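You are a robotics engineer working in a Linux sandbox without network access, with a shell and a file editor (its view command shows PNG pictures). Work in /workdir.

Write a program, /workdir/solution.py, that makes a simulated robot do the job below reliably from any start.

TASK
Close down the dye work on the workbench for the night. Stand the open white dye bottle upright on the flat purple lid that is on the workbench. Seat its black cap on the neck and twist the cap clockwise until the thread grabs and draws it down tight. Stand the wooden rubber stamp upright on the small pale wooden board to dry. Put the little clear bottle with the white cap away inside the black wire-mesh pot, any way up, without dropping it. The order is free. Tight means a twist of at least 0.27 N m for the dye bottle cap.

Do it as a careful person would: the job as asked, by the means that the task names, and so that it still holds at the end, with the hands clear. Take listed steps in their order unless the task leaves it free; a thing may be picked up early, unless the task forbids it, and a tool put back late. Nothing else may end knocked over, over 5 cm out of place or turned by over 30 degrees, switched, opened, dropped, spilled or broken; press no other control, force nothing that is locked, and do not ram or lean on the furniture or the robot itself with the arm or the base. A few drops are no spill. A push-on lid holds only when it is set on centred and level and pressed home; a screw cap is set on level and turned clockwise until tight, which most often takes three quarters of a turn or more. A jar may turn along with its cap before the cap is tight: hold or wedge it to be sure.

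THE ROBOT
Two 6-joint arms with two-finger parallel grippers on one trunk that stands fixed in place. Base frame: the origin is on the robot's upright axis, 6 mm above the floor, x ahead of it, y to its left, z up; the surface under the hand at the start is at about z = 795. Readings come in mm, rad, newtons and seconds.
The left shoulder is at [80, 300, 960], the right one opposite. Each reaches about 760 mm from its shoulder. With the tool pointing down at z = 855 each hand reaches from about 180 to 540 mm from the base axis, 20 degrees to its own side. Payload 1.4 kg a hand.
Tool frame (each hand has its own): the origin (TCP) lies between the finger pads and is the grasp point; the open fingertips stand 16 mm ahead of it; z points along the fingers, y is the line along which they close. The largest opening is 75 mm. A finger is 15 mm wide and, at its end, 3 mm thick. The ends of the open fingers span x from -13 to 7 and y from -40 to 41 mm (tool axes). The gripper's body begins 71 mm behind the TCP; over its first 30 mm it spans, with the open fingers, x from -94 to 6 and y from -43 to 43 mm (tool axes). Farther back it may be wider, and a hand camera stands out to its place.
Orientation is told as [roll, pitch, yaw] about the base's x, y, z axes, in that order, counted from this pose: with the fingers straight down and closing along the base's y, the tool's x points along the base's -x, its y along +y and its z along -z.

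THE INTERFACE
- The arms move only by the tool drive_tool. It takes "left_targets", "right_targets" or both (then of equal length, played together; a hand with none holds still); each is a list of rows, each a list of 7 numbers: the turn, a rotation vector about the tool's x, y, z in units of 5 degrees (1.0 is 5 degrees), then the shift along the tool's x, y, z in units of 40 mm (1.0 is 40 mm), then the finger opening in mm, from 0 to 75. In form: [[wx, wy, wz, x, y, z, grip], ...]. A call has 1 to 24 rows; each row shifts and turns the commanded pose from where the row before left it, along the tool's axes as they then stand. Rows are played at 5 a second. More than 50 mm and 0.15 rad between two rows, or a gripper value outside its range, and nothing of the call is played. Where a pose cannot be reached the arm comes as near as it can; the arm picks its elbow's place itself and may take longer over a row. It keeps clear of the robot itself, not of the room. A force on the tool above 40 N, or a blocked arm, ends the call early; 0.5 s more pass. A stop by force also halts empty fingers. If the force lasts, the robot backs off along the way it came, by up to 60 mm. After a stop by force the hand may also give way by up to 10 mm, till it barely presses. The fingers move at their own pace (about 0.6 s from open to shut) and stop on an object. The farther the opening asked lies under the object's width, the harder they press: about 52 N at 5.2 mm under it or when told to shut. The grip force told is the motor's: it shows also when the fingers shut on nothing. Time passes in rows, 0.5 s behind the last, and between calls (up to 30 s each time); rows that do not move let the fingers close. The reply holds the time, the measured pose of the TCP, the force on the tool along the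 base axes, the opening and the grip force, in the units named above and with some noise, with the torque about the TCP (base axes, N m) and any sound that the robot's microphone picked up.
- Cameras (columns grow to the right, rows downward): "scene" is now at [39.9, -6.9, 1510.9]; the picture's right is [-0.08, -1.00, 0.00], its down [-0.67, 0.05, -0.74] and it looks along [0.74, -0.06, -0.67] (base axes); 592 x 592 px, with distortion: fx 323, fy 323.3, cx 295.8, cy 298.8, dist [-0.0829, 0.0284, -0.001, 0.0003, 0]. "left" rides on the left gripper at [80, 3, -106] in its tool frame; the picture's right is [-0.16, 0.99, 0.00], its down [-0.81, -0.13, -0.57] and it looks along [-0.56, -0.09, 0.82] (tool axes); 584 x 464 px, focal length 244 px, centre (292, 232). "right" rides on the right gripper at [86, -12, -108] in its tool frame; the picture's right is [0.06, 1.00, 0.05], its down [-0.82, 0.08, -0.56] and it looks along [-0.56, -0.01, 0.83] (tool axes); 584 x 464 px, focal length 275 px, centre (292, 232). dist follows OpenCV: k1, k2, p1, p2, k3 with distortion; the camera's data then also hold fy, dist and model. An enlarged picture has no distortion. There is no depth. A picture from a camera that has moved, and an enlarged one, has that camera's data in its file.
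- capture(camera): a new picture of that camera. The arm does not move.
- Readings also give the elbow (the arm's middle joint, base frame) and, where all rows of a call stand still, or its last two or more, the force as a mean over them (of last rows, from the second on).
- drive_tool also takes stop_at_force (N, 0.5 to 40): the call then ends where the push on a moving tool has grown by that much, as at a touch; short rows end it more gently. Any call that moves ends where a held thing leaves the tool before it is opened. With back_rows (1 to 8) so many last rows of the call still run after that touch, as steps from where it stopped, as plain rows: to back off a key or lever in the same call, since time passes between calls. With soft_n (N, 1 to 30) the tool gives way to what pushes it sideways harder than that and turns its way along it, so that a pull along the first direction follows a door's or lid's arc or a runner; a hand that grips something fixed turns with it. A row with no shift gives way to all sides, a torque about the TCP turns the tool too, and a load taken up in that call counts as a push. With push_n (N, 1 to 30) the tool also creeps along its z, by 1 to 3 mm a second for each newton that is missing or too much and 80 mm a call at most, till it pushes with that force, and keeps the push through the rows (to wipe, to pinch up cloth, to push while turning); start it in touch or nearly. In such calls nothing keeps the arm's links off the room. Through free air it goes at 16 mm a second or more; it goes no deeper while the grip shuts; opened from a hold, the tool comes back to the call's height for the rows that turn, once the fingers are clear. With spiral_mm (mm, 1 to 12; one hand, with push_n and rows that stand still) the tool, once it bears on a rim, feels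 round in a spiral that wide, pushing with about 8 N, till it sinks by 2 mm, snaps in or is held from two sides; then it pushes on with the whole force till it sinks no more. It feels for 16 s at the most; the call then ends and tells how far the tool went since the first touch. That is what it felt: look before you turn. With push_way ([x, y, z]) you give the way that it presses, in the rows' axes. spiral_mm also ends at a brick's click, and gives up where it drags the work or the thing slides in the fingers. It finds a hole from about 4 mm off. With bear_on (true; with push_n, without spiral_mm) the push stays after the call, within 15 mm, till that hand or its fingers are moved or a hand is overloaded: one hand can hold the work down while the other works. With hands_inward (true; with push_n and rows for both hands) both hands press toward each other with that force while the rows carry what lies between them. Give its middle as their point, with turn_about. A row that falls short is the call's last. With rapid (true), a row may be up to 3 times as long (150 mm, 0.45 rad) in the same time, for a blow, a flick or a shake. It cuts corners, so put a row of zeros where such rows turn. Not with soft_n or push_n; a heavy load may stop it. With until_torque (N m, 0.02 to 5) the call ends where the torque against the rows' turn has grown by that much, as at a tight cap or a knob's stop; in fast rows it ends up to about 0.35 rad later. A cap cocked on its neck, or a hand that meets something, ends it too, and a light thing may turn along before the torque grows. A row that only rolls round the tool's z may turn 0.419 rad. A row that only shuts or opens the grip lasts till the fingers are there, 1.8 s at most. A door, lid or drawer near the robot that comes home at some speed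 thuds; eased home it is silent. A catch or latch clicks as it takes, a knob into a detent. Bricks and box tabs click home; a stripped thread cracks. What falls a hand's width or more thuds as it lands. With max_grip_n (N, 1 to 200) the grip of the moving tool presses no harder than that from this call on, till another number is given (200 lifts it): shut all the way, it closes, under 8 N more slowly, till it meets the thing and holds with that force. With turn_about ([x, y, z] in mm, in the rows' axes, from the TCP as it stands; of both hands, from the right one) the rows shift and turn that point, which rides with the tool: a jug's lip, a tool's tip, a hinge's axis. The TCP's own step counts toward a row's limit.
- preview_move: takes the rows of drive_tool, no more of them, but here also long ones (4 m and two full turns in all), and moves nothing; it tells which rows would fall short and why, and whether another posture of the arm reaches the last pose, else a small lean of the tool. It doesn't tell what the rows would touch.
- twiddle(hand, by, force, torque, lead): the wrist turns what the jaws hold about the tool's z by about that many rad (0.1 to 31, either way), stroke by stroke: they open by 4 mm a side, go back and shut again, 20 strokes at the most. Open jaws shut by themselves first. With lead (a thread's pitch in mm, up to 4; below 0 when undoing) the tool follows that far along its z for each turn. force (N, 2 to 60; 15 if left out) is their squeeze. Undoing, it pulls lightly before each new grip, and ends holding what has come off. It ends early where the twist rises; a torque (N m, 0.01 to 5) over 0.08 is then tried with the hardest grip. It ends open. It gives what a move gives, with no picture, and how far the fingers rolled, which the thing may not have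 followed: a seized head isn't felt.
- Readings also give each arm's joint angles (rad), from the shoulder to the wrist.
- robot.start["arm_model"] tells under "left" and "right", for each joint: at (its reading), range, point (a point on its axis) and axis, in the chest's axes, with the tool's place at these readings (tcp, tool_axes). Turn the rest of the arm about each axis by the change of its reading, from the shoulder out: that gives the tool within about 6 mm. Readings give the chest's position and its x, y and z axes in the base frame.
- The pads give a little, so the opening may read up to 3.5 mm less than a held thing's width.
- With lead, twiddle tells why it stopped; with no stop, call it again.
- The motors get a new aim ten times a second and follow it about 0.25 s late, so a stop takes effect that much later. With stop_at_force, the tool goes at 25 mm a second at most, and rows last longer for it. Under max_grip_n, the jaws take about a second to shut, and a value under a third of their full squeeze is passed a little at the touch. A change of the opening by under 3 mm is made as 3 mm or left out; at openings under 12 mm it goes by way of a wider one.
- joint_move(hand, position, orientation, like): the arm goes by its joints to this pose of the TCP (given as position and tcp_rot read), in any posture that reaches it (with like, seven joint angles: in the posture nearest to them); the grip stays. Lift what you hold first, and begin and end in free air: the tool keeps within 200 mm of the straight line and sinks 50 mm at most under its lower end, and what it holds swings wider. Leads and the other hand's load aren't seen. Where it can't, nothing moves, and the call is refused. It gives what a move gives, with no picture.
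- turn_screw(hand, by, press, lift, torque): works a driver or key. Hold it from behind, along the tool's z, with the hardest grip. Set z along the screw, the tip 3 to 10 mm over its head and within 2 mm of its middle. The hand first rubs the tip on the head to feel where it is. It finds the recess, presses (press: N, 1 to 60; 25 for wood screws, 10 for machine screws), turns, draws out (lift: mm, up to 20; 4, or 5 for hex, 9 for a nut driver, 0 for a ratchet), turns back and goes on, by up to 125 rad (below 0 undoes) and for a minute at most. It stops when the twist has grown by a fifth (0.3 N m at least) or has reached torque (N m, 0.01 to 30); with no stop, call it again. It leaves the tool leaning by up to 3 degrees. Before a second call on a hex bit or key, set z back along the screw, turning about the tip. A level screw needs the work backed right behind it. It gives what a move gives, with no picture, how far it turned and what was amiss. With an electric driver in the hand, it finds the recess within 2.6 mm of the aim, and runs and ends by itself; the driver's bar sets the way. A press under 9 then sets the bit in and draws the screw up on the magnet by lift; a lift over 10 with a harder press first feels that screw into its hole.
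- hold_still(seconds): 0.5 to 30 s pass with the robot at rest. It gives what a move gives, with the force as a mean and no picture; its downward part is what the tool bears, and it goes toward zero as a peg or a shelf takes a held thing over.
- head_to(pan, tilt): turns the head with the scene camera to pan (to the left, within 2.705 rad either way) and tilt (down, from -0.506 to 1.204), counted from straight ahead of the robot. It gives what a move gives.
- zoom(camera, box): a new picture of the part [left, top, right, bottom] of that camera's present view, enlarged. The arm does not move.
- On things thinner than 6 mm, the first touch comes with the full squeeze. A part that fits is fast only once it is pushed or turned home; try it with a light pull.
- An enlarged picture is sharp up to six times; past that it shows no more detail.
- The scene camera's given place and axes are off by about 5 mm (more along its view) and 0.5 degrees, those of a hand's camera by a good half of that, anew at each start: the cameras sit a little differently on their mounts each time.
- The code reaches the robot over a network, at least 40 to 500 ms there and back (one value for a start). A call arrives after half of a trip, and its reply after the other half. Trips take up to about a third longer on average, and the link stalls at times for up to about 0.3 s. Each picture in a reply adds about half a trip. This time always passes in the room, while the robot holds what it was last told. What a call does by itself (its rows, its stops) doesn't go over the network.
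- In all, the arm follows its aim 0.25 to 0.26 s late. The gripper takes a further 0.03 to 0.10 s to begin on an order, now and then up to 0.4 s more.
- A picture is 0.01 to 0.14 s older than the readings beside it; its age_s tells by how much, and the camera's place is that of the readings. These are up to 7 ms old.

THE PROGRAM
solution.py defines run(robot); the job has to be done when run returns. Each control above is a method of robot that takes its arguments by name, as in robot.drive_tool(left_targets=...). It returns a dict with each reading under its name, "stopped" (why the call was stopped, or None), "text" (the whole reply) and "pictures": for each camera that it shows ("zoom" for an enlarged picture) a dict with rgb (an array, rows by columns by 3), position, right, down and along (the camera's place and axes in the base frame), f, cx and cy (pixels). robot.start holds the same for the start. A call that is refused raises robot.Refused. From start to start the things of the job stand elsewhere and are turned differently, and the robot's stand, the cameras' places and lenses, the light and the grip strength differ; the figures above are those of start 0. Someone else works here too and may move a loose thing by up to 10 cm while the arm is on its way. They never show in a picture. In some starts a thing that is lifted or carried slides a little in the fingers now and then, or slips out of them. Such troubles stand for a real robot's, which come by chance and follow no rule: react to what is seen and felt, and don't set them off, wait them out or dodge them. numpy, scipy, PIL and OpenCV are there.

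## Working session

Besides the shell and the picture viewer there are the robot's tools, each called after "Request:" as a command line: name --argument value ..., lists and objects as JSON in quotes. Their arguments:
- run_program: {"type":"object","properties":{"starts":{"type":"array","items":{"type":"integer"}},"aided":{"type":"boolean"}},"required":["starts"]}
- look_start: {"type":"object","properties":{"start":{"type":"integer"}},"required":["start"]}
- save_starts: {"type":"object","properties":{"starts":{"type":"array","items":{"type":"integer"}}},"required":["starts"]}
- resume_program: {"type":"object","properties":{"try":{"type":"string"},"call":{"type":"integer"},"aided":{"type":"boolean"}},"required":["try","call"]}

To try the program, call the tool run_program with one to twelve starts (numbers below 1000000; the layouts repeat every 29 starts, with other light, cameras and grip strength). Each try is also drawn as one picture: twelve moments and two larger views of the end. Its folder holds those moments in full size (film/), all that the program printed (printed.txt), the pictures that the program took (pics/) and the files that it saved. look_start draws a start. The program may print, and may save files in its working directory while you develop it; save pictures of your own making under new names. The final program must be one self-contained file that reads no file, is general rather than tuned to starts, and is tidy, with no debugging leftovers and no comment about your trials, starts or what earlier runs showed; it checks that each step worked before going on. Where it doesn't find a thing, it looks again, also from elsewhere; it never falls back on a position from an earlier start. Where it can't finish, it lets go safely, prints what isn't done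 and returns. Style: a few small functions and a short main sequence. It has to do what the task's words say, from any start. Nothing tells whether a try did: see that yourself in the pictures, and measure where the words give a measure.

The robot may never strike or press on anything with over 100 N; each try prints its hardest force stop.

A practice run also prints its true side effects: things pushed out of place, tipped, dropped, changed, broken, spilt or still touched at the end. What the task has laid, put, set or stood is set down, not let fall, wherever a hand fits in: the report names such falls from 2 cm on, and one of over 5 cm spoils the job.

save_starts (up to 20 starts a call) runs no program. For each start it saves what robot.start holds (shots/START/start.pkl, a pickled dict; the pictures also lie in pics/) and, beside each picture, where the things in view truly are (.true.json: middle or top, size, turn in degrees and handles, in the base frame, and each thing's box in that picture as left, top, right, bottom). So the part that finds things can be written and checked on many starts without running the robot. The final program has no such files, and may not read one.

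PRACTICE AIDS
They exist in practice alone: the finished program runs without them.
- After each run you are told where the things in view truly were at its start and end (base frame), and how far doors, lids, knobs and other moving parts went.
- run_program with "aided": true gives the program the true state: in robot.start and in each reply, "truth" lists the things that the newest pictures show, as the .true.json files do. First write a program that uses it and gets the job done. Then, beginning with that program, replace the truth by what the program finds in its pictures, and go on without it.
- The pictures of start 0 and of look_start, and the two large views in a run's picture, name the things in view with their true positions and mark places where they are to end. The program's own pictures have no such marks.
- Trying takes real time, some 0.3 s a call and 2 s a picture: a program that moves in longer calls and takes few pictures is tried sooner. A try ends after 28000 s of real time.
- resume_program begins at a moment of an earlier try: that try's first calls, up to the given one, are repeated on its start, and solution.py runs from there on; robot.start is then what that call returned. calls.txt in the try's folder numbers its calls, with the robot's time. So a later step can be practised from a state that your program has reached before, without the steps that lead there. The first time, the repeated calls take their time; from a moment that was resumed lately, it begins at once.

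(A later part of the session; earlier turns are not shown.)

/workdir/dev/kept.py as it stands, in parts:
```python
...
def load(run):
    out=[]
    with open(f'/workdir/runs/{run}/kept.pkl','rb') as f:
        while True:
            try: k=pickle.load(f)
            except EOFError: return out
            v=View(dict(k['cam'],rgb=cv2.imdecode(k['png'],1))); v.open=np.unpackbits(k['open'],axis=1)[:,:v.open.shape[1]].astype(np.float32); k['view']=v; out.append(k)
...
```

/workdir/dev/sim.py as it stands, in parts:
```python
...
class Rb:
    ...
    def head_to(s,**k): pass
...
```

```bash
cd /workdir/dev; ls ../runs/024_start106/pics | head -30; ls ../runs/024_start106/ ; ./lg 024_start106 "." 200 | head -40; cat kept.py mont.py
```

```text
000_left.json
000_left.png
000_right.json
000_right.png
000_scene.json
000_scene.png
005_zoom.json
005_zoom.png
006_zoom.json
006_zoom.png
007_zoom.json
007_zoom.png
010_left.json
010_left.png
015_right.json
015_right.png
020_right.json
020_right.png
023_right.json
023_right.png
034_zoom.json
034_zoom.png
059_zoom.json
059_zoom.png
060_zoom.json
060_zoom.png
061_zoom.json
061_zoom.png
065_right.json
065_right.png
calls.txt
cp_cap1.pkl
cp_cap2.pkl
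cp_cap3.pkl
cp_cap4.pkl
cp_cap5.pkl
cp_cap6.pkl
cp_clear1.pkl
cp_clear2.pkl
cp_dye1.pkl
cp_over.pkl
cp_stamp1.pkl
film
film.png
kept.pkl
log.txt
pics
printed.txt
solution.py
 #2 t5.5 l n19 [235.2 92.7 966.7] [-0.1 -71.9 -49.6] F [-0.5 -0.4 2.7] T [0.07 0.04 0.03] g 75.0 0.1 
 #3 t10.0 r n19 [234.1 -93.6 966.3] [1.4 -71.9 48.7] F [-0.6 4.1 1.8] T [-0.07 0.13 -0.11] g 75.0 0.1 
 #4 zoom scene
 #5 zoom scene
 #6 zoom scene
level 795.35 [102.3 -576.3 795.3] [64.8 -76.2 0. ]
 find lid 0.79
 find board 0.68
 find pot 0.75
 find stamp 0.61
 find dye 0.75
 find clear 0.62
 find cap 0.91
survey False lid[404.6 -555.5 0. ] board[548.6 -490.9 0. ] pot[97.5 -695.4 0. ] stamp[594.9 -339. 0. ] dye[243.8 -715.6 0. ] clear[678.7 -292.1 0. ] cap[260.5 -635.4 0. ]
CHECKPOINT stamp1 6
travel left 2.0 [182. 4. 1035.]
 #7 t24.9 l n10 [181.7 6.9 1032.8] [-0.3 -35.5 -67.5] F [-0.4 3.2 -2.9] T [-0.03 -0.03 -0.01] g 75.0 0.0 
 miss [0.7 -2.8 2.5] [-0.3 0.5 0. ] lead [-1. -1.3 1.8]
 #8 capture left
cal left 0.26 [-0.2 -6.5 -1.2] [0.9 -8.5 4.1]
travel left 1.6 [234. 93. 965.]
 #9 t28.3 l n9 [231.5 99.3 965. ] [2.3 -64.9 -52.5] F [-0.2 -1.3 2.2] T [0.04 0.06 0.08] g 75.0 0.0 
 miss [1.2 2.2 -4.2] [0.2 -0.6 0.1] lead [0.1 1.4 -2.1]
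 #10 t29.1 l n0 [234.2 92.8 967. ] [0.9 -71.9 -50.9] F [1.4 1.4 2.7] T [0.16 0.06 -0.06] g 75.0 0.1 {'hand': 'left' 'position': [233.65265461536563 92.96800035787595 964.9] 'orientation': [0 -1.256637
travel right 4.2 [325. -479. 1035.]
 #11 t33.7 r n19 [324.1 -476.5 1033.4] [-0.6 -35.1 -33.5] F [-0.6 2.5 -2.9] T [-0.03 0 -0.06] g 75.0 0.1 
 miss [1.4 -2.5 1.9] [-0.3 0.1 0.4] lead [0.9 -1.6 0.9]
 #12 capture right
cal right 0.69 [0.4 -1.2 -4.3] [-11.8 11.2 -7.9]
travel right 4.0 [234. -93. 965.]
 #13 t38.6 r n18 [249. -106.2 976.3] [12.2 -70. 37.6] F [2.4 0.7 2. ] T [-0.03 0 -0.02] g 75.0 0.1 
 miss [-3.5 1.6 -3.5] [0. -0.3 0.1] lead [-2.1 1.6 -1.8]
 #14 t39.5 r n0 [233.6 -93.5 965.5] [1.8 -71.6 48.4] F [2.3 -0.4 2. ] T [-0.02 0.12 0.04] g 75.0 0.1 {'hand': 'right' 'position': [233.65265461536563 -93.36800035787593 964.9] 'orientation': [0 -1.256
PLAN stamp board 0.12 right [594.9 -339. 857.3] [7.9 50. ] [548.6 -490.9 866.3] [-27.3 50. ]
travel right 4.32 [222. -82. 958.] [359. -331. 958.] [527. -348. 915.]
 #15 t44.2 r n19 [534.3 -359.8 922.3] [4.9 -48.7 2.1] F [-4.6 0.5 0. ] T [-0.02 0.08 0.09] g 63.0 0.0 
 miss [4.1 0.2 0.8] [0.1 0.1 0.6] lead [4. 0.3 0.2]
 #16 capture right
sight stamp 0.65 [3.9 -2.4 -0.2] shift [-15.7 13.6 -7.7]
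 #17 t46.2 r n5 [577. -358.3 895.7] [4.9 -48.4 1.8] F [-8.3 0.2 -1. ] T [-0.01 0 0.08] g 63.0 0.1 
import sys
from dbg import *
def load(run):
    out=[]
    with open(f'/workdir/runs/{run}/kept.pkl','rb') as f:
        while True:
            try: k=pickle.load(f)
            except EOFError: return out
            v=View(dict(k['cam'],rgb=cv2.imdecode(k['png'],1))); v.open=np.unpackbits(k['open'],axis=1)[:,:v.open.shape[1]].astype(np.float32); k['view']=v; out.append(k)
def show(k,crop=1.6):
    v=k['view']; u=View(dict(k['cam'],rgb=np.where(v.open[...,None]>0,v.rgb,v.rgb*[.8,.8,.8]+[40,0,0]).astype(np.uint8)))
    size=np.ptp(v.pixels(v.outlines({k['name']:k['at']})[0]),axis=0).max()
    im=np.ascontiguousarray(draw(u,{k['name']:k['at']},k=max(1,380/size/crop),crop=crop,flip=v.axes[1][2]>0)); im=cv2.resize(im,(380,380),interpolation=cv2.INTER_AREA)
    cv2.putText(im,f"{k['n']} {k['name']}",(4,16),0,.55,(255,255,0),1,cv2.LINE_AA); return im
if __name__=='__main__':
    K=load(sys.argv[1]); sel=sys.argv[2:]
    ims=[show(k) for k in K if not sel or str(k['n']) in sel or k['name'] in sel]
    mont(ims,'/tmp/m.png',min(len(ims),4),380 if len(ims)<=8 else 300)
import sys
from PIL import Image, ImageDraw
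def mont(files,out,cols,w,flip=True):
    ims=[]
    for f in files:
        im=Image.open(f).convert('RGB') if isinstance(f,str) else Image.fromarray(f)
        if flip and isinstance(f,str) and ('_left' in f or '_right' in f): im=im.rotate(180)
        im=im.resize((w,int(im.height*w/im.width)),Image.LANCZOS)
        if isinstance(f,str): ImageDraw.Draw(im).text((3,3),'/'.join(f.split('/')[-3:]).replace('pics/',''),fill=(255,255,0))
        ims.append(im)
    h=max(i.height for i in ims); rows=(len(ims)+cols-1)//cols
    W=Image.new('RGB',(w*cols,h*rows))
    for i,im in enumerate(ims): W.paste(im,((i%cols)*w,(i//cols)*h))
    W.save(out)
if __name__=='__main__': mont(sys.argv[4:],sys.argv[1],int(sys.argv[2]),int(sys.argv[3]))
```

```bash
cd /workdir/dev; ls ../runs/024_start106/pics/*left.png | head -20; R=../runs/024_start106/pics; python3 mont.py /tmp/m.png 2 584 $R/000_scene.png $R/010_left.png $R/015_right.png $(ls $R/*left.png | sed -n 3p)
```

```text
../runs/024_start106/pics/000_left.png
../runs/024_start106/pics/010_left.png
../runs/024_start106/pics/131_left.png
../runs/024_start106/pics/132_left.png
../runs/024_start106/pics/175_left.png
../runs/024_start106/pics/202_left.png
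../runs/024_start106/pics/203_left.png
../runs/024_start106/pics/243_left.png
../runs/024_start106/pics/282_left.png
../runs/024_start106/pics/318_left.png
../runs/024_start106/pics/406_left.png
../runs/024_start106/pics/407_left.png
../runs/024_start106/pics/446_left.png
../runs/024_start106/pics/508_left.png
```

View /tmp/m.png

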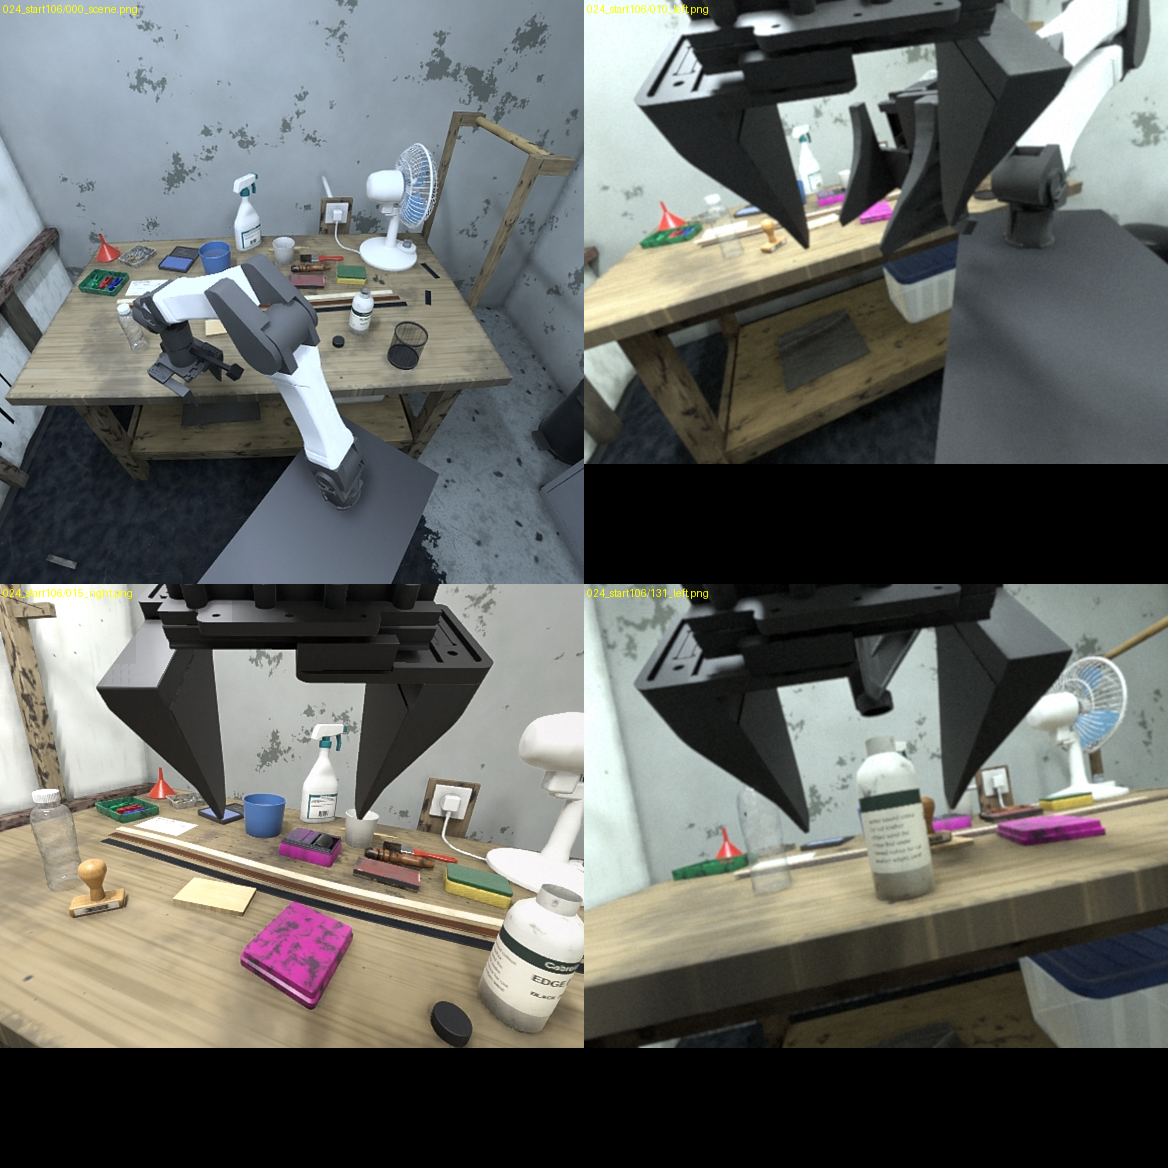

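```bash
cd /workdir/dev; awk '/CHECKPOINT over/{f=1} f{print} /SETBACK/{if(f) exit}' ../runs/024_start105/log.txt | grep -v "miss \|zoom" | sed 's/  */ /g; s/\[ /[/g; s/\.0\([],]\)/\1/g; s/,//g' | cut -c1-150 | head -90
```

```text
CHECKPOINT over 106
OFFSET 0.6 0.69 [-3.1 -6.4 14.1] true False yaw 58.34 corr [-2.9 5.1 2.9]
 #108 t176.7 r n3 [521.4 -239.7 976.9] [5.2 -51.2 52.7] F [2.3 -1.8 0.9] T [0.03 0.04 0.06] g 30.8 27.1 
 #109 t177.9 r n3 [518.7 -238.7 976.1] [5.9 -50.4 52.1] F [-3.5 -0.3 -0.2] T [0.04 0.03 0.05] g 30.8 27.8 
 #110 t179.1 r n3 [519.7 -239.9 974.7] [5.8 -50.2 52.1] F [1.4 -0.4 0.9] T [0.05 0.01 0] g 30.8 27.7 
 #111 t180.4 r n3 [520.4 -240.2 973.4] [6. -50.2 52. ] F [-4. 0.7 -1. ] T [0.05 0.05 0.04] g 30.8 27.3 
 #112 t181.7 r n3 [521.2 -239.8 973.3] [5.9 -50.2 52. ] F [-5.2 0.5 -1.5] T [0.04 0.05 -0.01] g 30.8 27.3 
OFFSET 0.69 0.72 [0.2 -3.8 6.5] true False yaw 58.39 corr [-0.2 1.9 -0.9]
 #114 t183.5 r n3 [522.7 -236.4 973.7] [5.4 -50.3 52.6] F [-1.9 -0.9 0.6] T [0.04 0.05 0.03] g 30.8 26.9 
 #115 t184.7 r n3 [522.4 -236.2 973.8] [5.9 -50.2 51.9] F [1.2 0.2 1.1] T [-0.01 0.01 0.03] g 30.8 27.1 
 #116 t185.9 r n3 [522.1 -236.1 973.6] [6. -50.2 51.8] F [0. -0.5 0.7] T [0.02 0 0] g 30.8 27.1 
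 #117 t187.1 r n3 [520.7 -236. 971. ] [6.5 -50. 51.5] F [1.9 -1.3 0.7] T [0.02 0.03 0.01] g 30.8 27.0 
 #118 t188.3 r n3 [521. -236.9 969.8] [6.2 -50.1 51.6] F [3.4 -1.3 1.2] T [-0.05 0.02 0] g 30.8 26.7 
 #119 t189.6 r n3 [519.4 -236.4 969.7] [6.5 -49.9 51.7] F [-1.7 0.1 -1.6] T [-0.06 0.03 -0.03] g 30.8 26.8 
 #120 t190.8 r n3 [522.9 -236.9 977.6] [5.3 -50.3 52.7] F [-3.2 1.1 -1. ] T [-0.02 -0.05 -0.03] g 30.8 27.0 
 #121 t192.0 r n3 [522.5 -236.9 974.7] [5.5 -50.3 52.4] F [3.1 -0.9 1.4] T [-0.04 0 0] g 30.8 27.1 
OFFSET 0.72 0.7 [4.4 0. 7.9] true False yaw 58.5 corr [0.1 -0.8 0.1]
 #123 t193.6 r n3 [517.5 -236.2 966.2] [6.9 -49.8 51.4] F [5. -1.3 0.9] T [-0.04 0.08 -0.01] g 30.8 27.0 
 #124 t194.9 r n3 [516.5 -236.5 970.7] [6.3 -50.3 51.8] F [1.9 -0.2 -1. ] T [-0.07 0 0.01] g 30.8 26.8 
 #125 t196.1 r n3 [518.7 -237.2 975.2] [5.8 -50.5 52.2] F [-0.3 0.4 -2.1] T [-0.04 -0.08 -0.02] g 30.8 27.4 
 #126 t197.3 r n3 [519.1 -237.3 975.1] [5.7 -50.6 52.3] F [0. -0.1 0.1] T [-0.06 0.05 -0.03] g 30.8 26.9 
 #127 t198.5 r n3 [518.1 -236.2 975.1] [6. -50.7 52.4] F [0.6 -0.9 0.5] T [0 0 0.01] g 30.8 27.5 
 #128 t199.8 r n3 [517.1 -236.9 975.6] [6.1 -50.4 52.2] F [-3.4 0.4 -1.8] T [0 -0.01 -0.03] g 30.8 26.9 
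 #129 t201.0 r n3 [518. -237.3 974.9] [6.2 -50.3 52.2] F [-4.7 1.5 -1.9] T [-0.01 0.03 0.01] g 30.8 26.6 
 #130 t202.2 r n3 [522.3 -237.6 975.3] [4.9 -51. 53. ] F [1.5 -0.7 2.3] T [0.01 0.03 0.05] g 30.8 27.0 
OFFSET 0.8 0.71 [3.7 -0.6 8.4] true False yaw 58.51 corr [0.2 -0.9 -0.2]
 #132 t203.8 r n3 [518.5 -236.6 967.5] [6.5 -50.5 51.7] F [2.6 0.4 0.8] T [0.01 -0.01 0.01] g 30.8 26.9 
 #133 t205.0 r n3 [517.2 -237.5 968.8] [6.9 -50.3 51.2] F [-2.7 0.9 -1.7] T [-0.01 0 -0.06] g 30.8 26.7 
 #134 t206.2 r n3 [518.6 -237.2 969.9] [6.4 -50.5 51.6] F [0. -0.7 -1.4] T [0 -0.03 0.01] g 30.8 27.1 
 #135 t207.4 r n3 [520.1 -236.8 974.4] [6.1 -51.2 52.2] F [-0.5 1.6 -1.1] T [0 -0.03 -0.04] g 30.8 27.2 
 #136 t208.7 r n3 [519.3 -237.2 974.3] [6.3 -51.1 52.1] F [5.6 -0.8 -0.3] T [-0.01 0.02 0.05] g 30.8 27.7 
 #137 t209.9 r n3 [520.1 -238.3 974.1] [6. -51.2 52.3] F [3.9 -0.5 1.1] T [-0.03 0.02 -0.06] g 30.8 26.8 
 #138 t211.1 r n3 [518. -237.4 972.6] [6.2 -51. 51.9] F [2.4 -0.5 -1.3] T [0.01 -0.03 -0.03] g 30.8 27.4 
 #139 t212.4 r n3 [518. -237.4 972.6] [6.3 -51. 51.8] F [0.1 0.2 -1.3] T [0.04 -0.02 -0.01] g 30.8 27.1 
OFFSET 0.69 0.7 [-1.5 -0.1 5.5] true False yaw 58.42 corr [0.2 1. 0.6]
 #141 t214.0 r n3 [518.6 -237.4 973.6] [6.1 -51.1 51.9] F [-2.4 -0.6 -2.1] T [0.02 -0.04 0.04] g 30.8 26.6 
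 #142 t215.2 r n3 [520.1 -237.5 975.7] [5.7 -51.3 52.2] F [-4.5 1.1 -2.3] T [0.03 -0.04 0.06] g 30.8 27.5 
 #143 t216.4 r n3 [520.1 -237.7 975.7] [5.7 -51.3 52.2] F [-0.5 -0.1 0.6] T [0.03 0.02 0.02] g 30.8 26.9 
 #144 t217.7 r n3 [520.6 -237.3 975.9] [5.9 -50.9 52.2] F [-3.3 0.7 -0.4] T [0.03 0.01 0.01] g 30.8 26.8 
 #145 t218.9 r n3 [520.8 -237.8 974.7] [5.7 -51. 52.3] F [0.6 0.7 1.2] T [0.06 0.07 0.03] g 30.8 27.3 
 #146 t220.1 r n3 [520.9 -238. 974.9] [5.8 -51.1 52.1] F [-0.3 -0.7 0.3] T [0 0.01 -0.02] g 30.8 27.5 
 #147 t221.4 r n3 [520.4 -237.7 973.7] [6. -51.1 52. ] F [-0.1 -0.9 1.5] T [-0.05 0.05 -0.02] g 30.8 27.3 
OFFSET 0.75 0.71 [1.4 -1.4 6.9] true False yaw 58.43 corr [-0.3 0.2 -0.4]
 #149 t223.0 r n3 [518.9 -237.4 970. ] [6.4 -50.9 51.7] F [1.5 -0.5 1.5] T [-0.03 0 0] g 30.8 26.9 
 #150 t224.2 r n3 [518.8 -237. 970. ] [6.5 -50.9 51.7] F [-2. -0.7 0.1] T [-0.02 -0.05 0.02] g 30.8 27.2 
 #151 t225.4 r n3 [519.5 -237. 970.6] [6.2 -51.2 51.9] F [2.4 -0.9 0. ] T [-0.06 0.01 -0.02] g 30.8 27.2 
 #152 t226.6 r n3 [519.4 -236.7 970.7] [6.3 -51.2 51.8] F [1.7 -0.5 -0.5] T [-0.05 -0.08 -0.01] g 30.8 27.5 
 #153 t227.9 r n3 [517.4 -236.2 971.2] [7.2 -50.8 51.2] F [-1.1 1. -2.3] T [-0.02 -0.04 0.02] g 30.8 27.4 
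 #154 t229.1 r n3 [518.4 -235.5 973.3] [6. -51.1 52.2] F [0. -0.6 -2.5] T [-0.02 -0.06 -0.03] g 30.8 27.4 
 #155 t230.3 r n3 [519.4 -236.1 975.4] [5.7 -51.2 52.4] F [-1.4 0.1 -1.9] T [0 -0.03 0.02] g 30.8 27.1 
 #156 t231.5 r n3 [519.6 -236.6 975.6] [5.8 -51.4 52.2] F [-1.4 1.4 0.4] T [-0.03 0.03 -0.03] g 30.8 27.7 
OFFSET 0.73 0.69 [0.1 1.8 8.4] true False yaw 58.49 corr [0.1 -0.8 0.6]
 #158 t233.2 r n3 [518.9 -236.5 975.7] [6.1 -51.2 52. ] F [-3.6 0. -0.7] T [-0.04 0.03 -0.04] g 30.8 27.0 
 #159 t234.4 r n3 [521.2 -238.3 977.1] [5.5 -51.8 52.4] F [-1.7 1.2 0.7] T [-0.04 0.05 0.01] g 30.8 26.7 
 #160 t235.6 r n3 [521.1 -238.1 975.4] [5.8 -51.7 52.1] F [-0.7 -1. 2.3] T [0.04 0.02 0] g 30.8 27.9 
 #161 t236.8 r n3 [520.3 -239.2 972.1] [6. -51.3 52.3] F [-1.1 0.6 0.4] T [0.02 0.01 -0.05] g 30.8 27.1 
 #162 t238.1 r n3 [518.8 -239.3 971.1] [6.8 -51. 51.7] F [-2. 0.3 0.8] T [0.01 0.01 -0.02] g 30.8 27.0 
 #163 t239.3 r n3 [519. -238.4 970.2] [7. -51.2 51.4] F [1.6 -0.5 0.1] T [-0.02 -0.02 -0.01] g 30.8 27.0 
 #164 t240.5 r n3 [519.4 -237.9 969.9] [6.7 -51.3 51.6] F [0.6 0. -1.7] T [-0.04 -0.04 0.02] g 30.8 27.3 
 #165 t241.7 r n3 [519.3 -238.4 970.2] [6.7 -51.3 51.6] F [0.4 -0.3 -1.6] T [-0.02 -0.04 -0.04] g 30.8 27.1 
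OFFSET 0.7 0.68 [0.9 -0.6 2.7] true False yaw 58.54 corr [-0.1 0. 0.2]
 #167 t243.3 r n3 [520.8 -237.8 970.8] [5.8 -51.3 52. ] F [3.9 -1.1 0.5] T [0.04 0.01 0.02] g 30.8 27.5 
 #168 t244.5 r n3 [518.4 -238.9 969.2] [6.2 -51.6 51.8] F [4.5 0.8 2.2] T [-0.05 0.16 -0.05] g 30.8 27.0 
 #169 t245.8 r n3 [518.3 -236.6 968.4] [6. -51.6 52.2] F [3.7 -0.9 0.5] T [0.03 0.04 0.03] g 30.8 27.3 
 #170 t247.0 r n3 [517.3 -238.8 967.6] [6.1 -51.4 52.2] F [-0.2 0.4 -1. ] T [-0.05 0.01 -0.06] g 30.8 27.0 
 #171 t248.2 r n3 [517.9 -237.7 967.3] [6.1 -51.4 52.3] F [-4.3 1. -0.9] T [-0.02 0.04 -0.03] g 30.8 27.2 
 #172 t249.5 r n3 [519.3 -238.4 966.9] [5.9 -51.5 52.4] F [-1.6 1.5 -0.7] T [-0.01 0.02 -0.03] g 30.8 27.0 
 #173 t250.7 r n3 [521.5 -237.4 966.1] [5.5 -51.7 52.5] F [3.3 -0.8 1.4] T [0.02 0.06 0.05] g 30.8 27.3 
 #174 t251.9 r n3 [522.2 -238.3 966. ] [5.2 -51.9 52.8] F [2.4 -1.5 3.2] T [-0.05 0.1 -0.05] g 30.8 27.3 
 #175 t253.1 r n3 [521.5 -237.3 965.8] [5.7 -52. 52.6] F [3. -1.3 4.4] T [-0.03 0.03 -0.05] g 30.8 27.0 
 #176 t254.3 r n3 [521.1 -237.3 965.8] [5.1 -52.4 53. ] F [3.8 -1. 3.5] T [-0.01 -0.04 0.01] g 30.8 27.7 
OFFSET 0.76 0.74 [3.1 -0.2 -1. ] true False yaw 58.75 corr [-0.4 0.9 -0.5]
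 #178 t255.9 r n3 [516.6 -237.6 964.8] [6.7 -51.7 51.7] F [3.8 0. 0.4] T [0.09 -0.07 0.03] g 30.8 26.9 
 #179 t257.2 r n3 [511.9 -238.4 967.2] [8.1 -50.8 50.7] F [-2.6 1.3 -1.1] T [-0.02 -0.13 -0.04] g 30.8 27.0 
 #180 t258.4 r n3 [513.8 -237.8 969.6] [8.1 -51.3 50.6] F [-4.6 1.9 -3.1] T [-0.07 -0.03 0.01] g 30.8 27.2 
 #181 t259.6 r n3 [518.6 -237.6 972.3] [6.4 -52.4 52. ] F [0. 0. -0.6] T [-0.05 0.01 0.02] g 30.8 27.2 
 #182 t260.9 r n3 [519.1 -236.3 972.6] [6.4 -52.4 52. ] F [0.1 -0.7 -0.4] T [0 0.01 0.04] g 30.8 27.6 
 #183 t262.1 r n3 [519.2 -237.3 972.8] [6.3 -52.4 52. ] F [3.1 -0.3 0. ] T [-0.02 0 0] g 30.8 26.9 
 #184 t263.3 r n3 [519.1 -237.6 974.4] [6. -52.6 52.2] F [3.9 -0.3 0. ] T [-0.04 -0.02 0.01] g 30.8 27.1 
 #185 t264.5 r n3 [515.7 -236.6 974.2] [7.1 -52. 51.5] F [-1.1 -0.2 -1.6] T [0.04 0.03 -0.04] g 30.8 26.6 
OFFSET 0.74 0.71 [-1.3 1.3 6.9] true False yaw 58.86 corr [-1.3 -1.1 0.4]
 #187 t266.2 r n3 [517.9 -237.2 975.3] [6.1 -52.5 52.3] F [3.1 -1.3 1. ] T [-0.03 0.05 0] g 30.8 27.6 
 #188 t267.4 r n3 [516.8 -238.1 974.1] [6. -52.2 52.6] F [-4.7 1.1 -2.3] T [-0.07 -0.02 -0.01] g 30.8 27.4 
OFFSET 0.72 0.72 [-2.4 1. 7. ] true False yaw 59.09 corr [0. -1. -0.]
 #190 t269.1 r n3 [517.4 -238.4 977. ] [5.8 -52.3 52.8] F [-4.5 1.4 -1.6] T [-0.01 0.01 0.01] g 30.8 26.8 
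 #191 t270.3 r n3 [518.4 -238.3 975.3] [6.1 -52.2 52.5] F [-4.2 1.6 -1.1] T [0.01 0.05 0] g 30.8 27.1 
 #192 t271.5 r n3 [519.2 -239.6 973.3] [6.7 -52.2 52. ] F [-4.3 1.3 0. ] T [-0.01 0.06 0] g 30.8 27.3 
 #193 t272.7 r n3 [519.6 -239.7 972.5] [6.2 -52.2 52.7] F [-4.4 1.3 0.3] T [0 0.07 -0.08] g 30.8 27.3 
 #194 t274.0 r n3 [519.9 -239.4 972.9] [6.1 -52.3 52.8] F [-4. 0.4 0.1] T [-0.01 0.1 -0.06] g 30.8 27.2 
 #195 t275.2 r n3 [520.1 -238.9 972.7] [6.3 -52.3 52.6] F [-1.7 -0.7 0. ] T [-0.07 0.01 0.02] g 30.8 27.1 
```

```bash
cd /workdir/dev; awk '/PLAN cap/{f=1} f{print} /SETBACK/{if(f) exit}' ../runs/024_start103/log.txt | sed 's/  */ /g; s/\[ /[/g; s/\.0\([],]\)/\1/g; s/,//g' | cut -c1-500 | head -20; python3 - <<'E'
import json,glob,numpy as np
S={}
for f in glob.glob('/workdir/shots/*/pics/*scene*.true.json'):
    d=json.load(open(f))
    d=d if isinstance(d,list) else d.get('things',d)
    for t in d:
        S.setdefault(t['name'],[]).append(t['size'])
for n in ['small bottle','pen pot','dye bottle','roller box lid','dye bottle cap','rubber stamp','test board']:
    a=np.array(S[n]); print(n,len(a),a.min(0),a.max(0))
print([ (n,len(v)) for n,v in S.items() if 'strap' in n])
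E
```

```text
PLAN cap 160.42 [573.6 -235.5 818. ] [-41.2 53. ]
travel right 20.1 [204. -152. 1004.] [378. -236. 888.] [519. -188. 872.]
 #88 t151.7 r n20 [214.7 -131.6 985.5] [1. -71.8 40.2] F [3.5 0.7 -1.5] T [0.06 0 0.11] g 64.1 0.1 ["right hand out of reach approached as far as the arm can: row 4 (row 4: the arm would meet the robot's body; short by 16.0 mm and 0.052 rad)"]
SETBACK the right arm was stopped: out of reachTraceback (most recent call last):
  File "<stdin>", line 7, in <module>
KeyError: 'size'
```

```bash
cd /workdir/dev; awk '/CHECKPOINT over/{f=1} f{print} /SETBACK/{if(f) exit}' ../runs/024_start105/log.txt | grep -v "zoom" | sed 's/  */ /g; s/\[ /[/g; s/\.0\([],]\)/\1/g; s/,//g; s/ F \[.*//' | paste -s -d' ' | sed 's/#/\n#/g; s/OFFSET/\nOFFSET/g' | cut -c1-170 | sed -n 8,40p;  grep OFFSET ../runs/024_start105/log.txt | cut -c1-40; for r in ../runs/024_start* ../runs/023_start*; do echo $r $(grep -c OFFSET $r/log.txt); done; head -c 600 /workdir/shots/1/pics/000_scene.true.json
```

```text
OFFSET 0.69 0.72 [0.2 -3.8 6.5] true False yaw 58.39 corr [-0.2 1.9 -0.9]  
#114 t183.5 r n3 [522.7 -236.4 973.7] [5.4 -50.3 52.6]  miss [-1.5 0. -0.6] [-0.1 0. 0.4] lead [1.3 1.2 -2.6]  
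#115 t184.7 r n3 [522.4 -236.2 973.8] [5.9 -50.2 51.9]  miss [-1.2 -0.2 -0.7] [-0.2 -0. -0.1] lead [0.2 1. -3.3]  
#116 t185.9 r n3 [522.1 -236.1 973.6] [6. -50.2 51.8]  miss [-0.9 -0.3 -0.5] [-0.2 -0. -0.1] lead [-0.7 0.8 -3.8]  
#117 t187.1 r n3 [520.7 -236. 971. ] [6.5 -50. 51.5]  miss [0.5 -0.4 2.1] [0.1 -0.2 -0.3] lead [-0.2 0.4 -1.6]  
#118 t188.3 r n3 [521. -236.9 969.8] [6.2 -50.1 51.6]  miss [0.2 0.5 3.3] [-0.1 -0.1 -0.3] lead [0.1 0.9 1.7]  
#119 t189.6 r n3 [519.4 -236.4 969.7] [6.5 -49.9 51.7]  miss [1.8 0. 3.4] [0.3 -0.3 -0.2] lead [1.9 1. 5.1]  
#120 t190.8 r n3 [522.9 -236.9 977.6] [5.3 -50.3 52.7]  miss [-1.7 0.5 -4.5] [-0.1 0. 0.4] lead [0.2 1.5 0.7]  
#121 t192.0 r n3 [522.5 -236.9 974.7] [5.5 -50.3 52.4]  miss [-1.3 0.5 -1.6] [-0.2 0. 0.2] lead [-1.1 2.1 -0.9] 
OFFSET 0.72 0.7 [4.4 0. 7.9] true False yaw 58.5 corr [0.1 -0.8 0.1]  
#123 t193.6 r n3 [517.5 -236.2 966.2] [6.9 -49.8 51.4]  miss [1. -0.9 6.8] [0.3 -0.5 -0.5] lead [-0.5 1.4 5.7]  
#124 t194.9 r n3 [516.5 -236.5 970.7] [6.3 -50.3 51.8]  miss [2. -0.6 2.3] [0. -0. -0.2] lead [1.4 0.7 8. ]  
#125 t196.1 r n3 [518.7 -237.2 975.2] [5.8 -50.5 52.2]  miss [-0.2 0.1 -2.2] [-0.2 0.1 0.1] lead [1.2 0.8 5.8]  
#126 t197.3 r n3 [519.1 -237.3 975.1] [5.7 -50.6 52.3]  miss [-0.6 0.2 -2.1] [-0.2 0.2 0.1] lead [0.7 0.9 3.7]  
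#127 t198.5 r n3 [518.1 -236.2 975.1] [6. -50.7 52.4]  miss [0.4 -0.9 -2.1] [0.2 0.3 0.2] lead [1.1 -0. 1.6]  
#128 t199.8 r n3 [517.1 -236.9 975.6] [6.1 -50.4 52.2]  miss [1.4 -0.2 -2.6] [0.1 0.1 0.1] lead [2.5 -0.2 -1. ]  
#129 t201.0 r n3 [518. -237.3 974.9] [6.2 -50.3 52.2]  miss [0.5 0.2 -1.9] [0.2 -0. 0.1] lead [3. -0.1 -2.9]  
#130 t202.2 r n3 [522.3 -237.6 975.3] [4.9 -51. 53. ]  miss [-3.8 0.5 -2.3] [-0.5 0.6 0.6] lead [-0.7 0.3 -5.1] 
OFFSET 0.8 0.71 [3.7 -0.6 8.4] true False yaw 58.51 corr [0.2 -0.9 -0.2]  
#132 t203.8 r n3 [518.5 -236.6 967.5] [6.5 -50.5 51.7]  miss [0.5 -0.8 5.4] [0.1 -0.4 -0.2] lead [-0.7 -0. 0.3]  
#133 t205.0 r n3 [517.2 -237.5 968.8] [6.9 -50.3 51.2]  miss [1.8 0.1 4.1] [0.2 -0.6 -0.6] lead [1. 0.1 4.4]  
#134 t206.2 r n3 [518.6 -237.2 969.9] [6.4 -50.5 51.6]  miss [0.4 -0.2 3. ] [-0. -0.5 -0.3] lead [1.3 -0.2 7.5]  
#135 t207.4 r n3 [520.1 -236.8 974.4] [6.1 -51.2 52.2]  miss [-1.1 -0.6 -1.5] [0.1 0.3 0.1] lead [0.1 -0.8 6. ]  
#136 t208.7 r n3 [519.3 -237.2 974.3] [6.3 -51.1 52.1]  miss [-0.3 -0.2 -1.4] [0.2 0.2 0.1] lead [-0.2 -1. 4.7]  
#137 t209.9 r n3 [520.1 -238.3 974.1] [6. -51.2 52.3]  miss [-1.1 0.9 -1.2] [0.1 0.2 0.2] lead [-1.4 -0.1 3.5]  
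#138 t211.1 r n3 [518. -237.4 972.6] [6.2 -51. 51.9]  miss [1. -0. 0.3] [-0. 0. -0.1] lead [-0.4 -0.1 3.8]  
#139 t212.4 r n3 [518. -237.4 972.6] [6.3 -51. 51.8]  miss [1. -0. 0.3] [-0. 0. -0.2] lead [0.5 -0.1 4.2] 
OFFSET 0.69 0.7 [-1.5 -0.1 5.5] true False yaw 58.42 corr [0.2 1. 0.6]  
#141 t214.0 r n3 [518.6 -237.4 973.6] [6.1 -51.1 51.9]  miss [1.5 -0.1 -0.1] [-0.1 0. -0. ] lead [1.4 0.1 3.6]  
#142 t215.2 r n3 [520.1 -237.5 975.7] [5.7 -51.3 52.2]  miss [0. -0. -2.2] [-0.3 0.2 0.2] lead [1.5 0. 1.4]  
#143 t216.4 r n3 [520.1 -237.7 975.7] [5.7 -51.3 52.2]  miss [0. 0.2 -2.2] [-0.3 0.2 0.2] lead [1.5 0.2 -0.8]  
#144 t217.7 r n3 [520.6 -237.3 975.9] [5.9 -50.9 52.2]  miss [-0.5 -0.2 -2.4] [-0. -0.1 0.2] lead [1. -0. -3.3]  
#145 t218.9 r n3 [520.8 -237.8 974.7] [5.7 -51. 52.3]  miss [-0.7 0.3 -1.2] [-0.2 -0.1 0.2] lead [0.3 0.3 -4.5]  
OFFSET 0.6 0.69 [-3.1 -6.4 14.1] true Fa
OFFSET 0.69 0.72 [ 0.2 -3.8  6.5] true F
OFFSET 0.72 0.7 [4.4 0.  7.9] true False
OFFSET 0.8 0.71 [ 3.7 -0.6  8.4] true Fa
OFFSET 0.69 0.7 [-1.5 -0.1  5.5] true Fa
OFFSET 0.75 0.71 [ 1.4 -1.4  6.9] true F
OFFSET 0.73 0.69 [0.1 1.8 8.4] true Fals
OFFSET 0.7 0.68 [ 0.9 -0.6  2.7] true Fa
OFFSET 0.76 0.74 [ 3.1 -0.2 -1. ] true F
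OFFSET 0.74 0.71 [-1.3  1.3  6.9] true F
OFFSET 0.72 0.72 [-2.4  1.   7. ] true F
OFFSET 0.72 0.73 [1.8 0.5 6.1] true Fals
OFFSET 0.78 0.7 [0.3 0.6 3.9] true False
OFFSET 0.74 0.74 [ 2.4  0.6 -1. ] true F
OFFSET 0.84 0.71 [ 1.9 -9.  12.9] true F
OFFSET 0.78 0.68 [0.8 0.8 5.5] true Fals
OFFSET 0.8 0.71 [ 0.4  0.2 -9.1] true Fa
../runs/024_start101 4
../runs/024_start103 7
../runs/024_start104 7
../runs/024_start105 17
../runs/024_start106 5
../runs/024_start107 4
../runs/024_start108 3
../runs/024_start96 3
../runs/023_start34 4
../runs/023_start35 4
../runs/023_start37 4
../runs/023_start38 4
../runs/023_start39 11
../runs/023_start40 3
../runs/023_start41 4
../runs/023_start54 11
{"time_s": 0.0, "things": [{"name": "small bottle", "centre": [552.0, 332.0, 878.0], "size": [47.0, 45.0, 149.0], "yaw": 88.0, "tilt": 0, "foot_top_z": [803.0, 952.0], "box": [158, 321, 187, 362]}, {"name": "pen pot", "centre": [591.0, -300.0, 852.0], "size": [80.0, 80.0, 98.0], "yaw": 0.0, "tilt": 0, "foot_top_z": [803.0, 901.0], "box": [377, 308, 412, 350]}, {"name": "dye bottle", "centre": [627.0, -190.0, 874.0], "size": [56.0, 56.0, 142.0], "yaw": -171.0, "tilt": 0, "foot_top_z": [803.0, 945.0], "box": [345, 296, 368, 339]}, {"name": "roller box lid", "centre": [665.0, -1.0, 813.0], "size"
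```

```bash
cd /workdir/dev; ls ../runs/024_start107/film; cat ../runs/024_start107/printed.txt; python3 - <<'E'
import json,glob,numpy as np
S={}
for f in glob.glob('/workdir/shots/*/pics/*scene*.true.json'):
    for t in json.load(open(f))['things']:
        if 'size' in t: S.setdefault(t['name'],[]).append(t['size'])
for n in ['small bottle','pen pot','dye bottle','roller box lid','dye bottle cap','rubber stamp','test board']:
    a=np.array(S[n]); print(n,len(a),a.min(0),a.max(0))
for t in json.load(open('/workdir/shots/20/pics/000_scene.true.json'))['things']:
    if 'strap' in t['name']: print(t)
E
```

```text
00_0s.png
01_29s.png
02_57s.png
03_78s.png
04_109s.png
05_137s.png
06_183s.png
07_230s.png
08_290s.png
09_361s.png
10_445s.png
11_522s.png
small bottle 49 [ 47.  45. 149.] [ 47.  45. 149.]
pen pot 49 [80. 80. 98.] [80. 80. 98.]
dye bottle 43 [ 56.  56. 142.] [ 56.  56. 142.]
roller box lid 49 [118.  98.  20.] [118.  98.  20.]
dye bottle cap 40 [33. 32. 15.] [33. 32. 15.]
rubber stamp 49 [62. 32. 78.] [62. 32. 78.]
test board 49 [ 60. 110.   9.] [ 60. 110.   9.]
```

View /workdir/runs/024_start107/film.png

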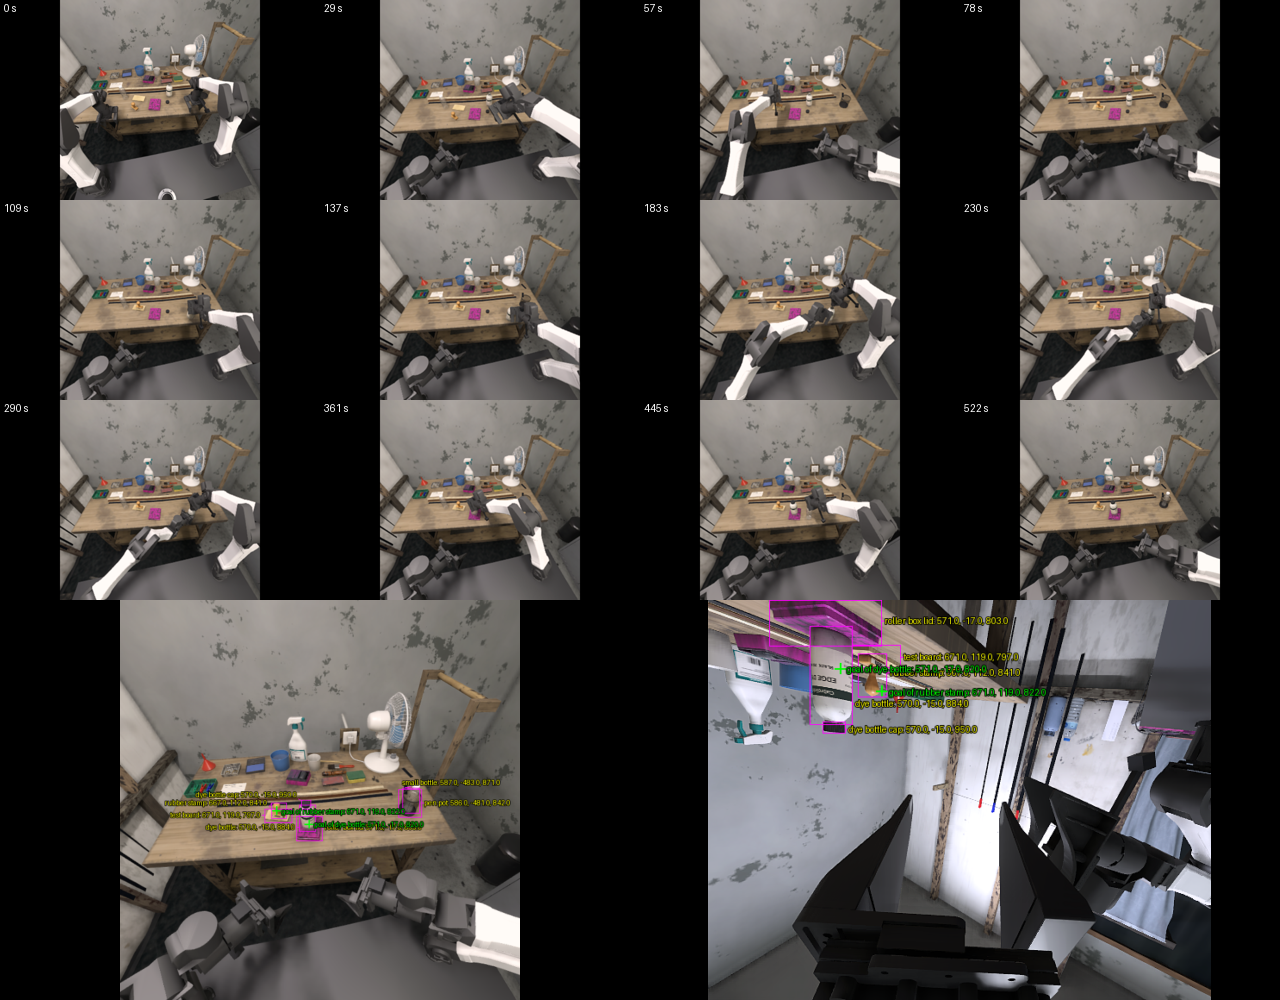

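```bash
cd /workdir/dev; R=../runs/024_start107; ls $R/pics/*zoom.png | head -3; ls $R/pics/*zoom.png | tail -3; python3 mont.py /tmp/m.png 3 430 $(ls $R/pics/*zoom.png | head -3) $(ls $R/pics/*zoom.png | tail -3) $R/film/00_0s.png $R/film/03_78s.png $R/film/11_522s.png; python3 -c "
import json
print([ (t['name'],t.get('centre')) for t in json.load(open('/workdir/shots/20/pics/000_scene.true.json'))['things']])"
```

```text
../runs/024_start107/pics/005_zoom.png
../runs/024_start107/pics/006_zoom.png
../runs/024_start107/pics/008_zoom.png
../runs/024_start107/pics/353_zoom.png
../runs/024_start107/pics/354_zoom.png
../runs/024_start107/pics/355_zoom.png
[('small bottle', [702.0, 241.0, 867.0]), ('pen pot', [586.0, -481.0, 842.0]), ('dye bottle', [653.0, -162.0, 864.0]), ('roller box lid', [571.0, -17.0, 803.0]), ('rubber stamp', [568.0, 157.0, 832.0]), ('test board', [671.0, 119.0, 797.0]), ('dye bottle cap', [575.0, -131.0, 800.0]), ('bottle cap', [702.0, 241.0, 938.0])]
```

View /tmp/m.png

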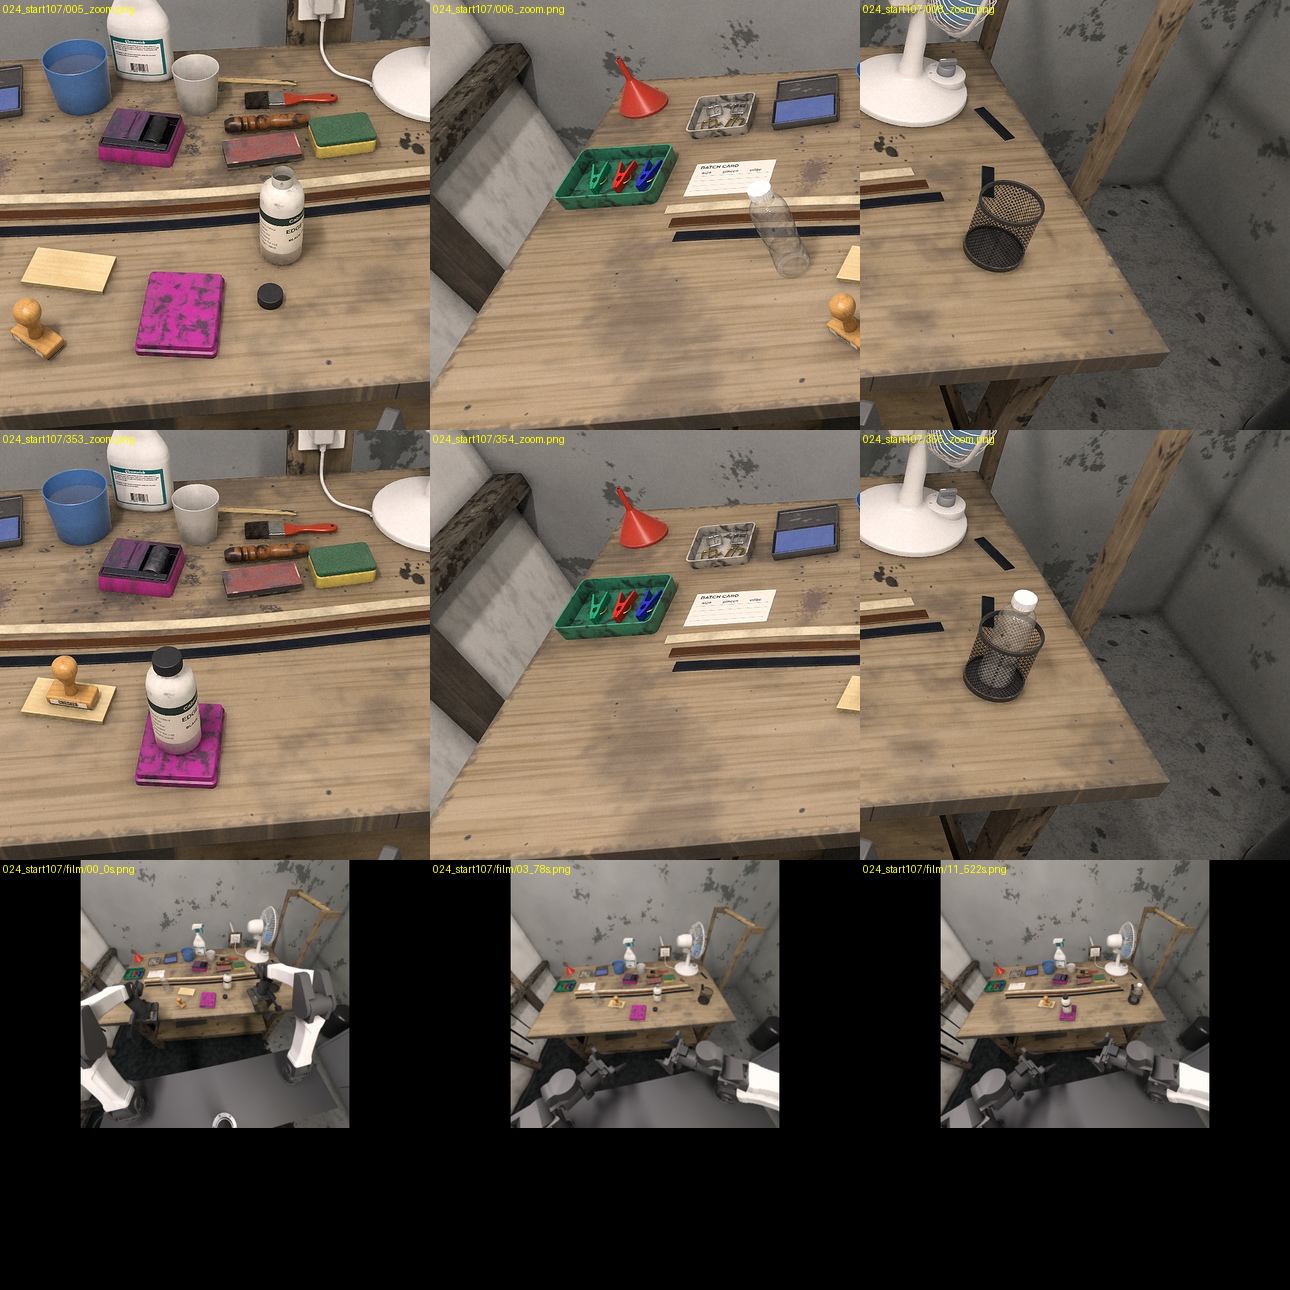

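```bash
cd /workdir; cat > solution.py <<'E'
def run(robot):
    def around():
        for pan in (1.2, 2.4, -1.4):
            robot.head_to(pan=pan, tilt=0.5)
    around()
    for _ in range(18):
        robot.hold_still(seconds=30)
    around()
E
```

```text
(no output)
```

Request:
run_program --starts '[107]' --aided true

```text
start 107: the program ran to its end; ended at 569 s after 24 calls; force stops 0; side effects: raw strap on the floor; raw strap on the floor; raw strap on the floor; raw strap on the floor; raw strap on the floor; raw strap on the floor; picture: runs/025_start107/film.png
truly, at the start (base frame, mm): small bottle middle [702.0, 241.0, 867.0], turned 0.0 degrees; pen pot middle [586.0, -481.0, 842.0], turned 6.0 degrees; dye bottle middle [653.0, -162.0, 864.0], turned -42.0 degrees; roller box lid middle [571.0, -17.0, 803.0], turned -14.0 degrees; rubber stamp middle [568.0, 157.0, 832.0], turned -135.0 degrees; test board middle [671.0, 119.0, 797.0], turned -20.0 degrees; dye bottle cap middle [575.0, -131.0, 800.0], turned -63.0 degrees; bottle cap middle [702.0, 241.0, 938.0], turned 0.0 degrees
truly, at the end (base frame, mm): small bottle middle [702.0, 241.0, 867.0], turned 0.0 degrees; pen pot middle [586.0, -481.0, 842.0], turned 6.0 degrees; dye bottle middle [653.0, -162.0, 864.0], turned -42.0 degrees; roller box lid middle [571.0, -17.0, 803.0], turned -14.0 degrees; test board middle [671.0, 119.0, 797.0], turned -20.0 degrees
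```

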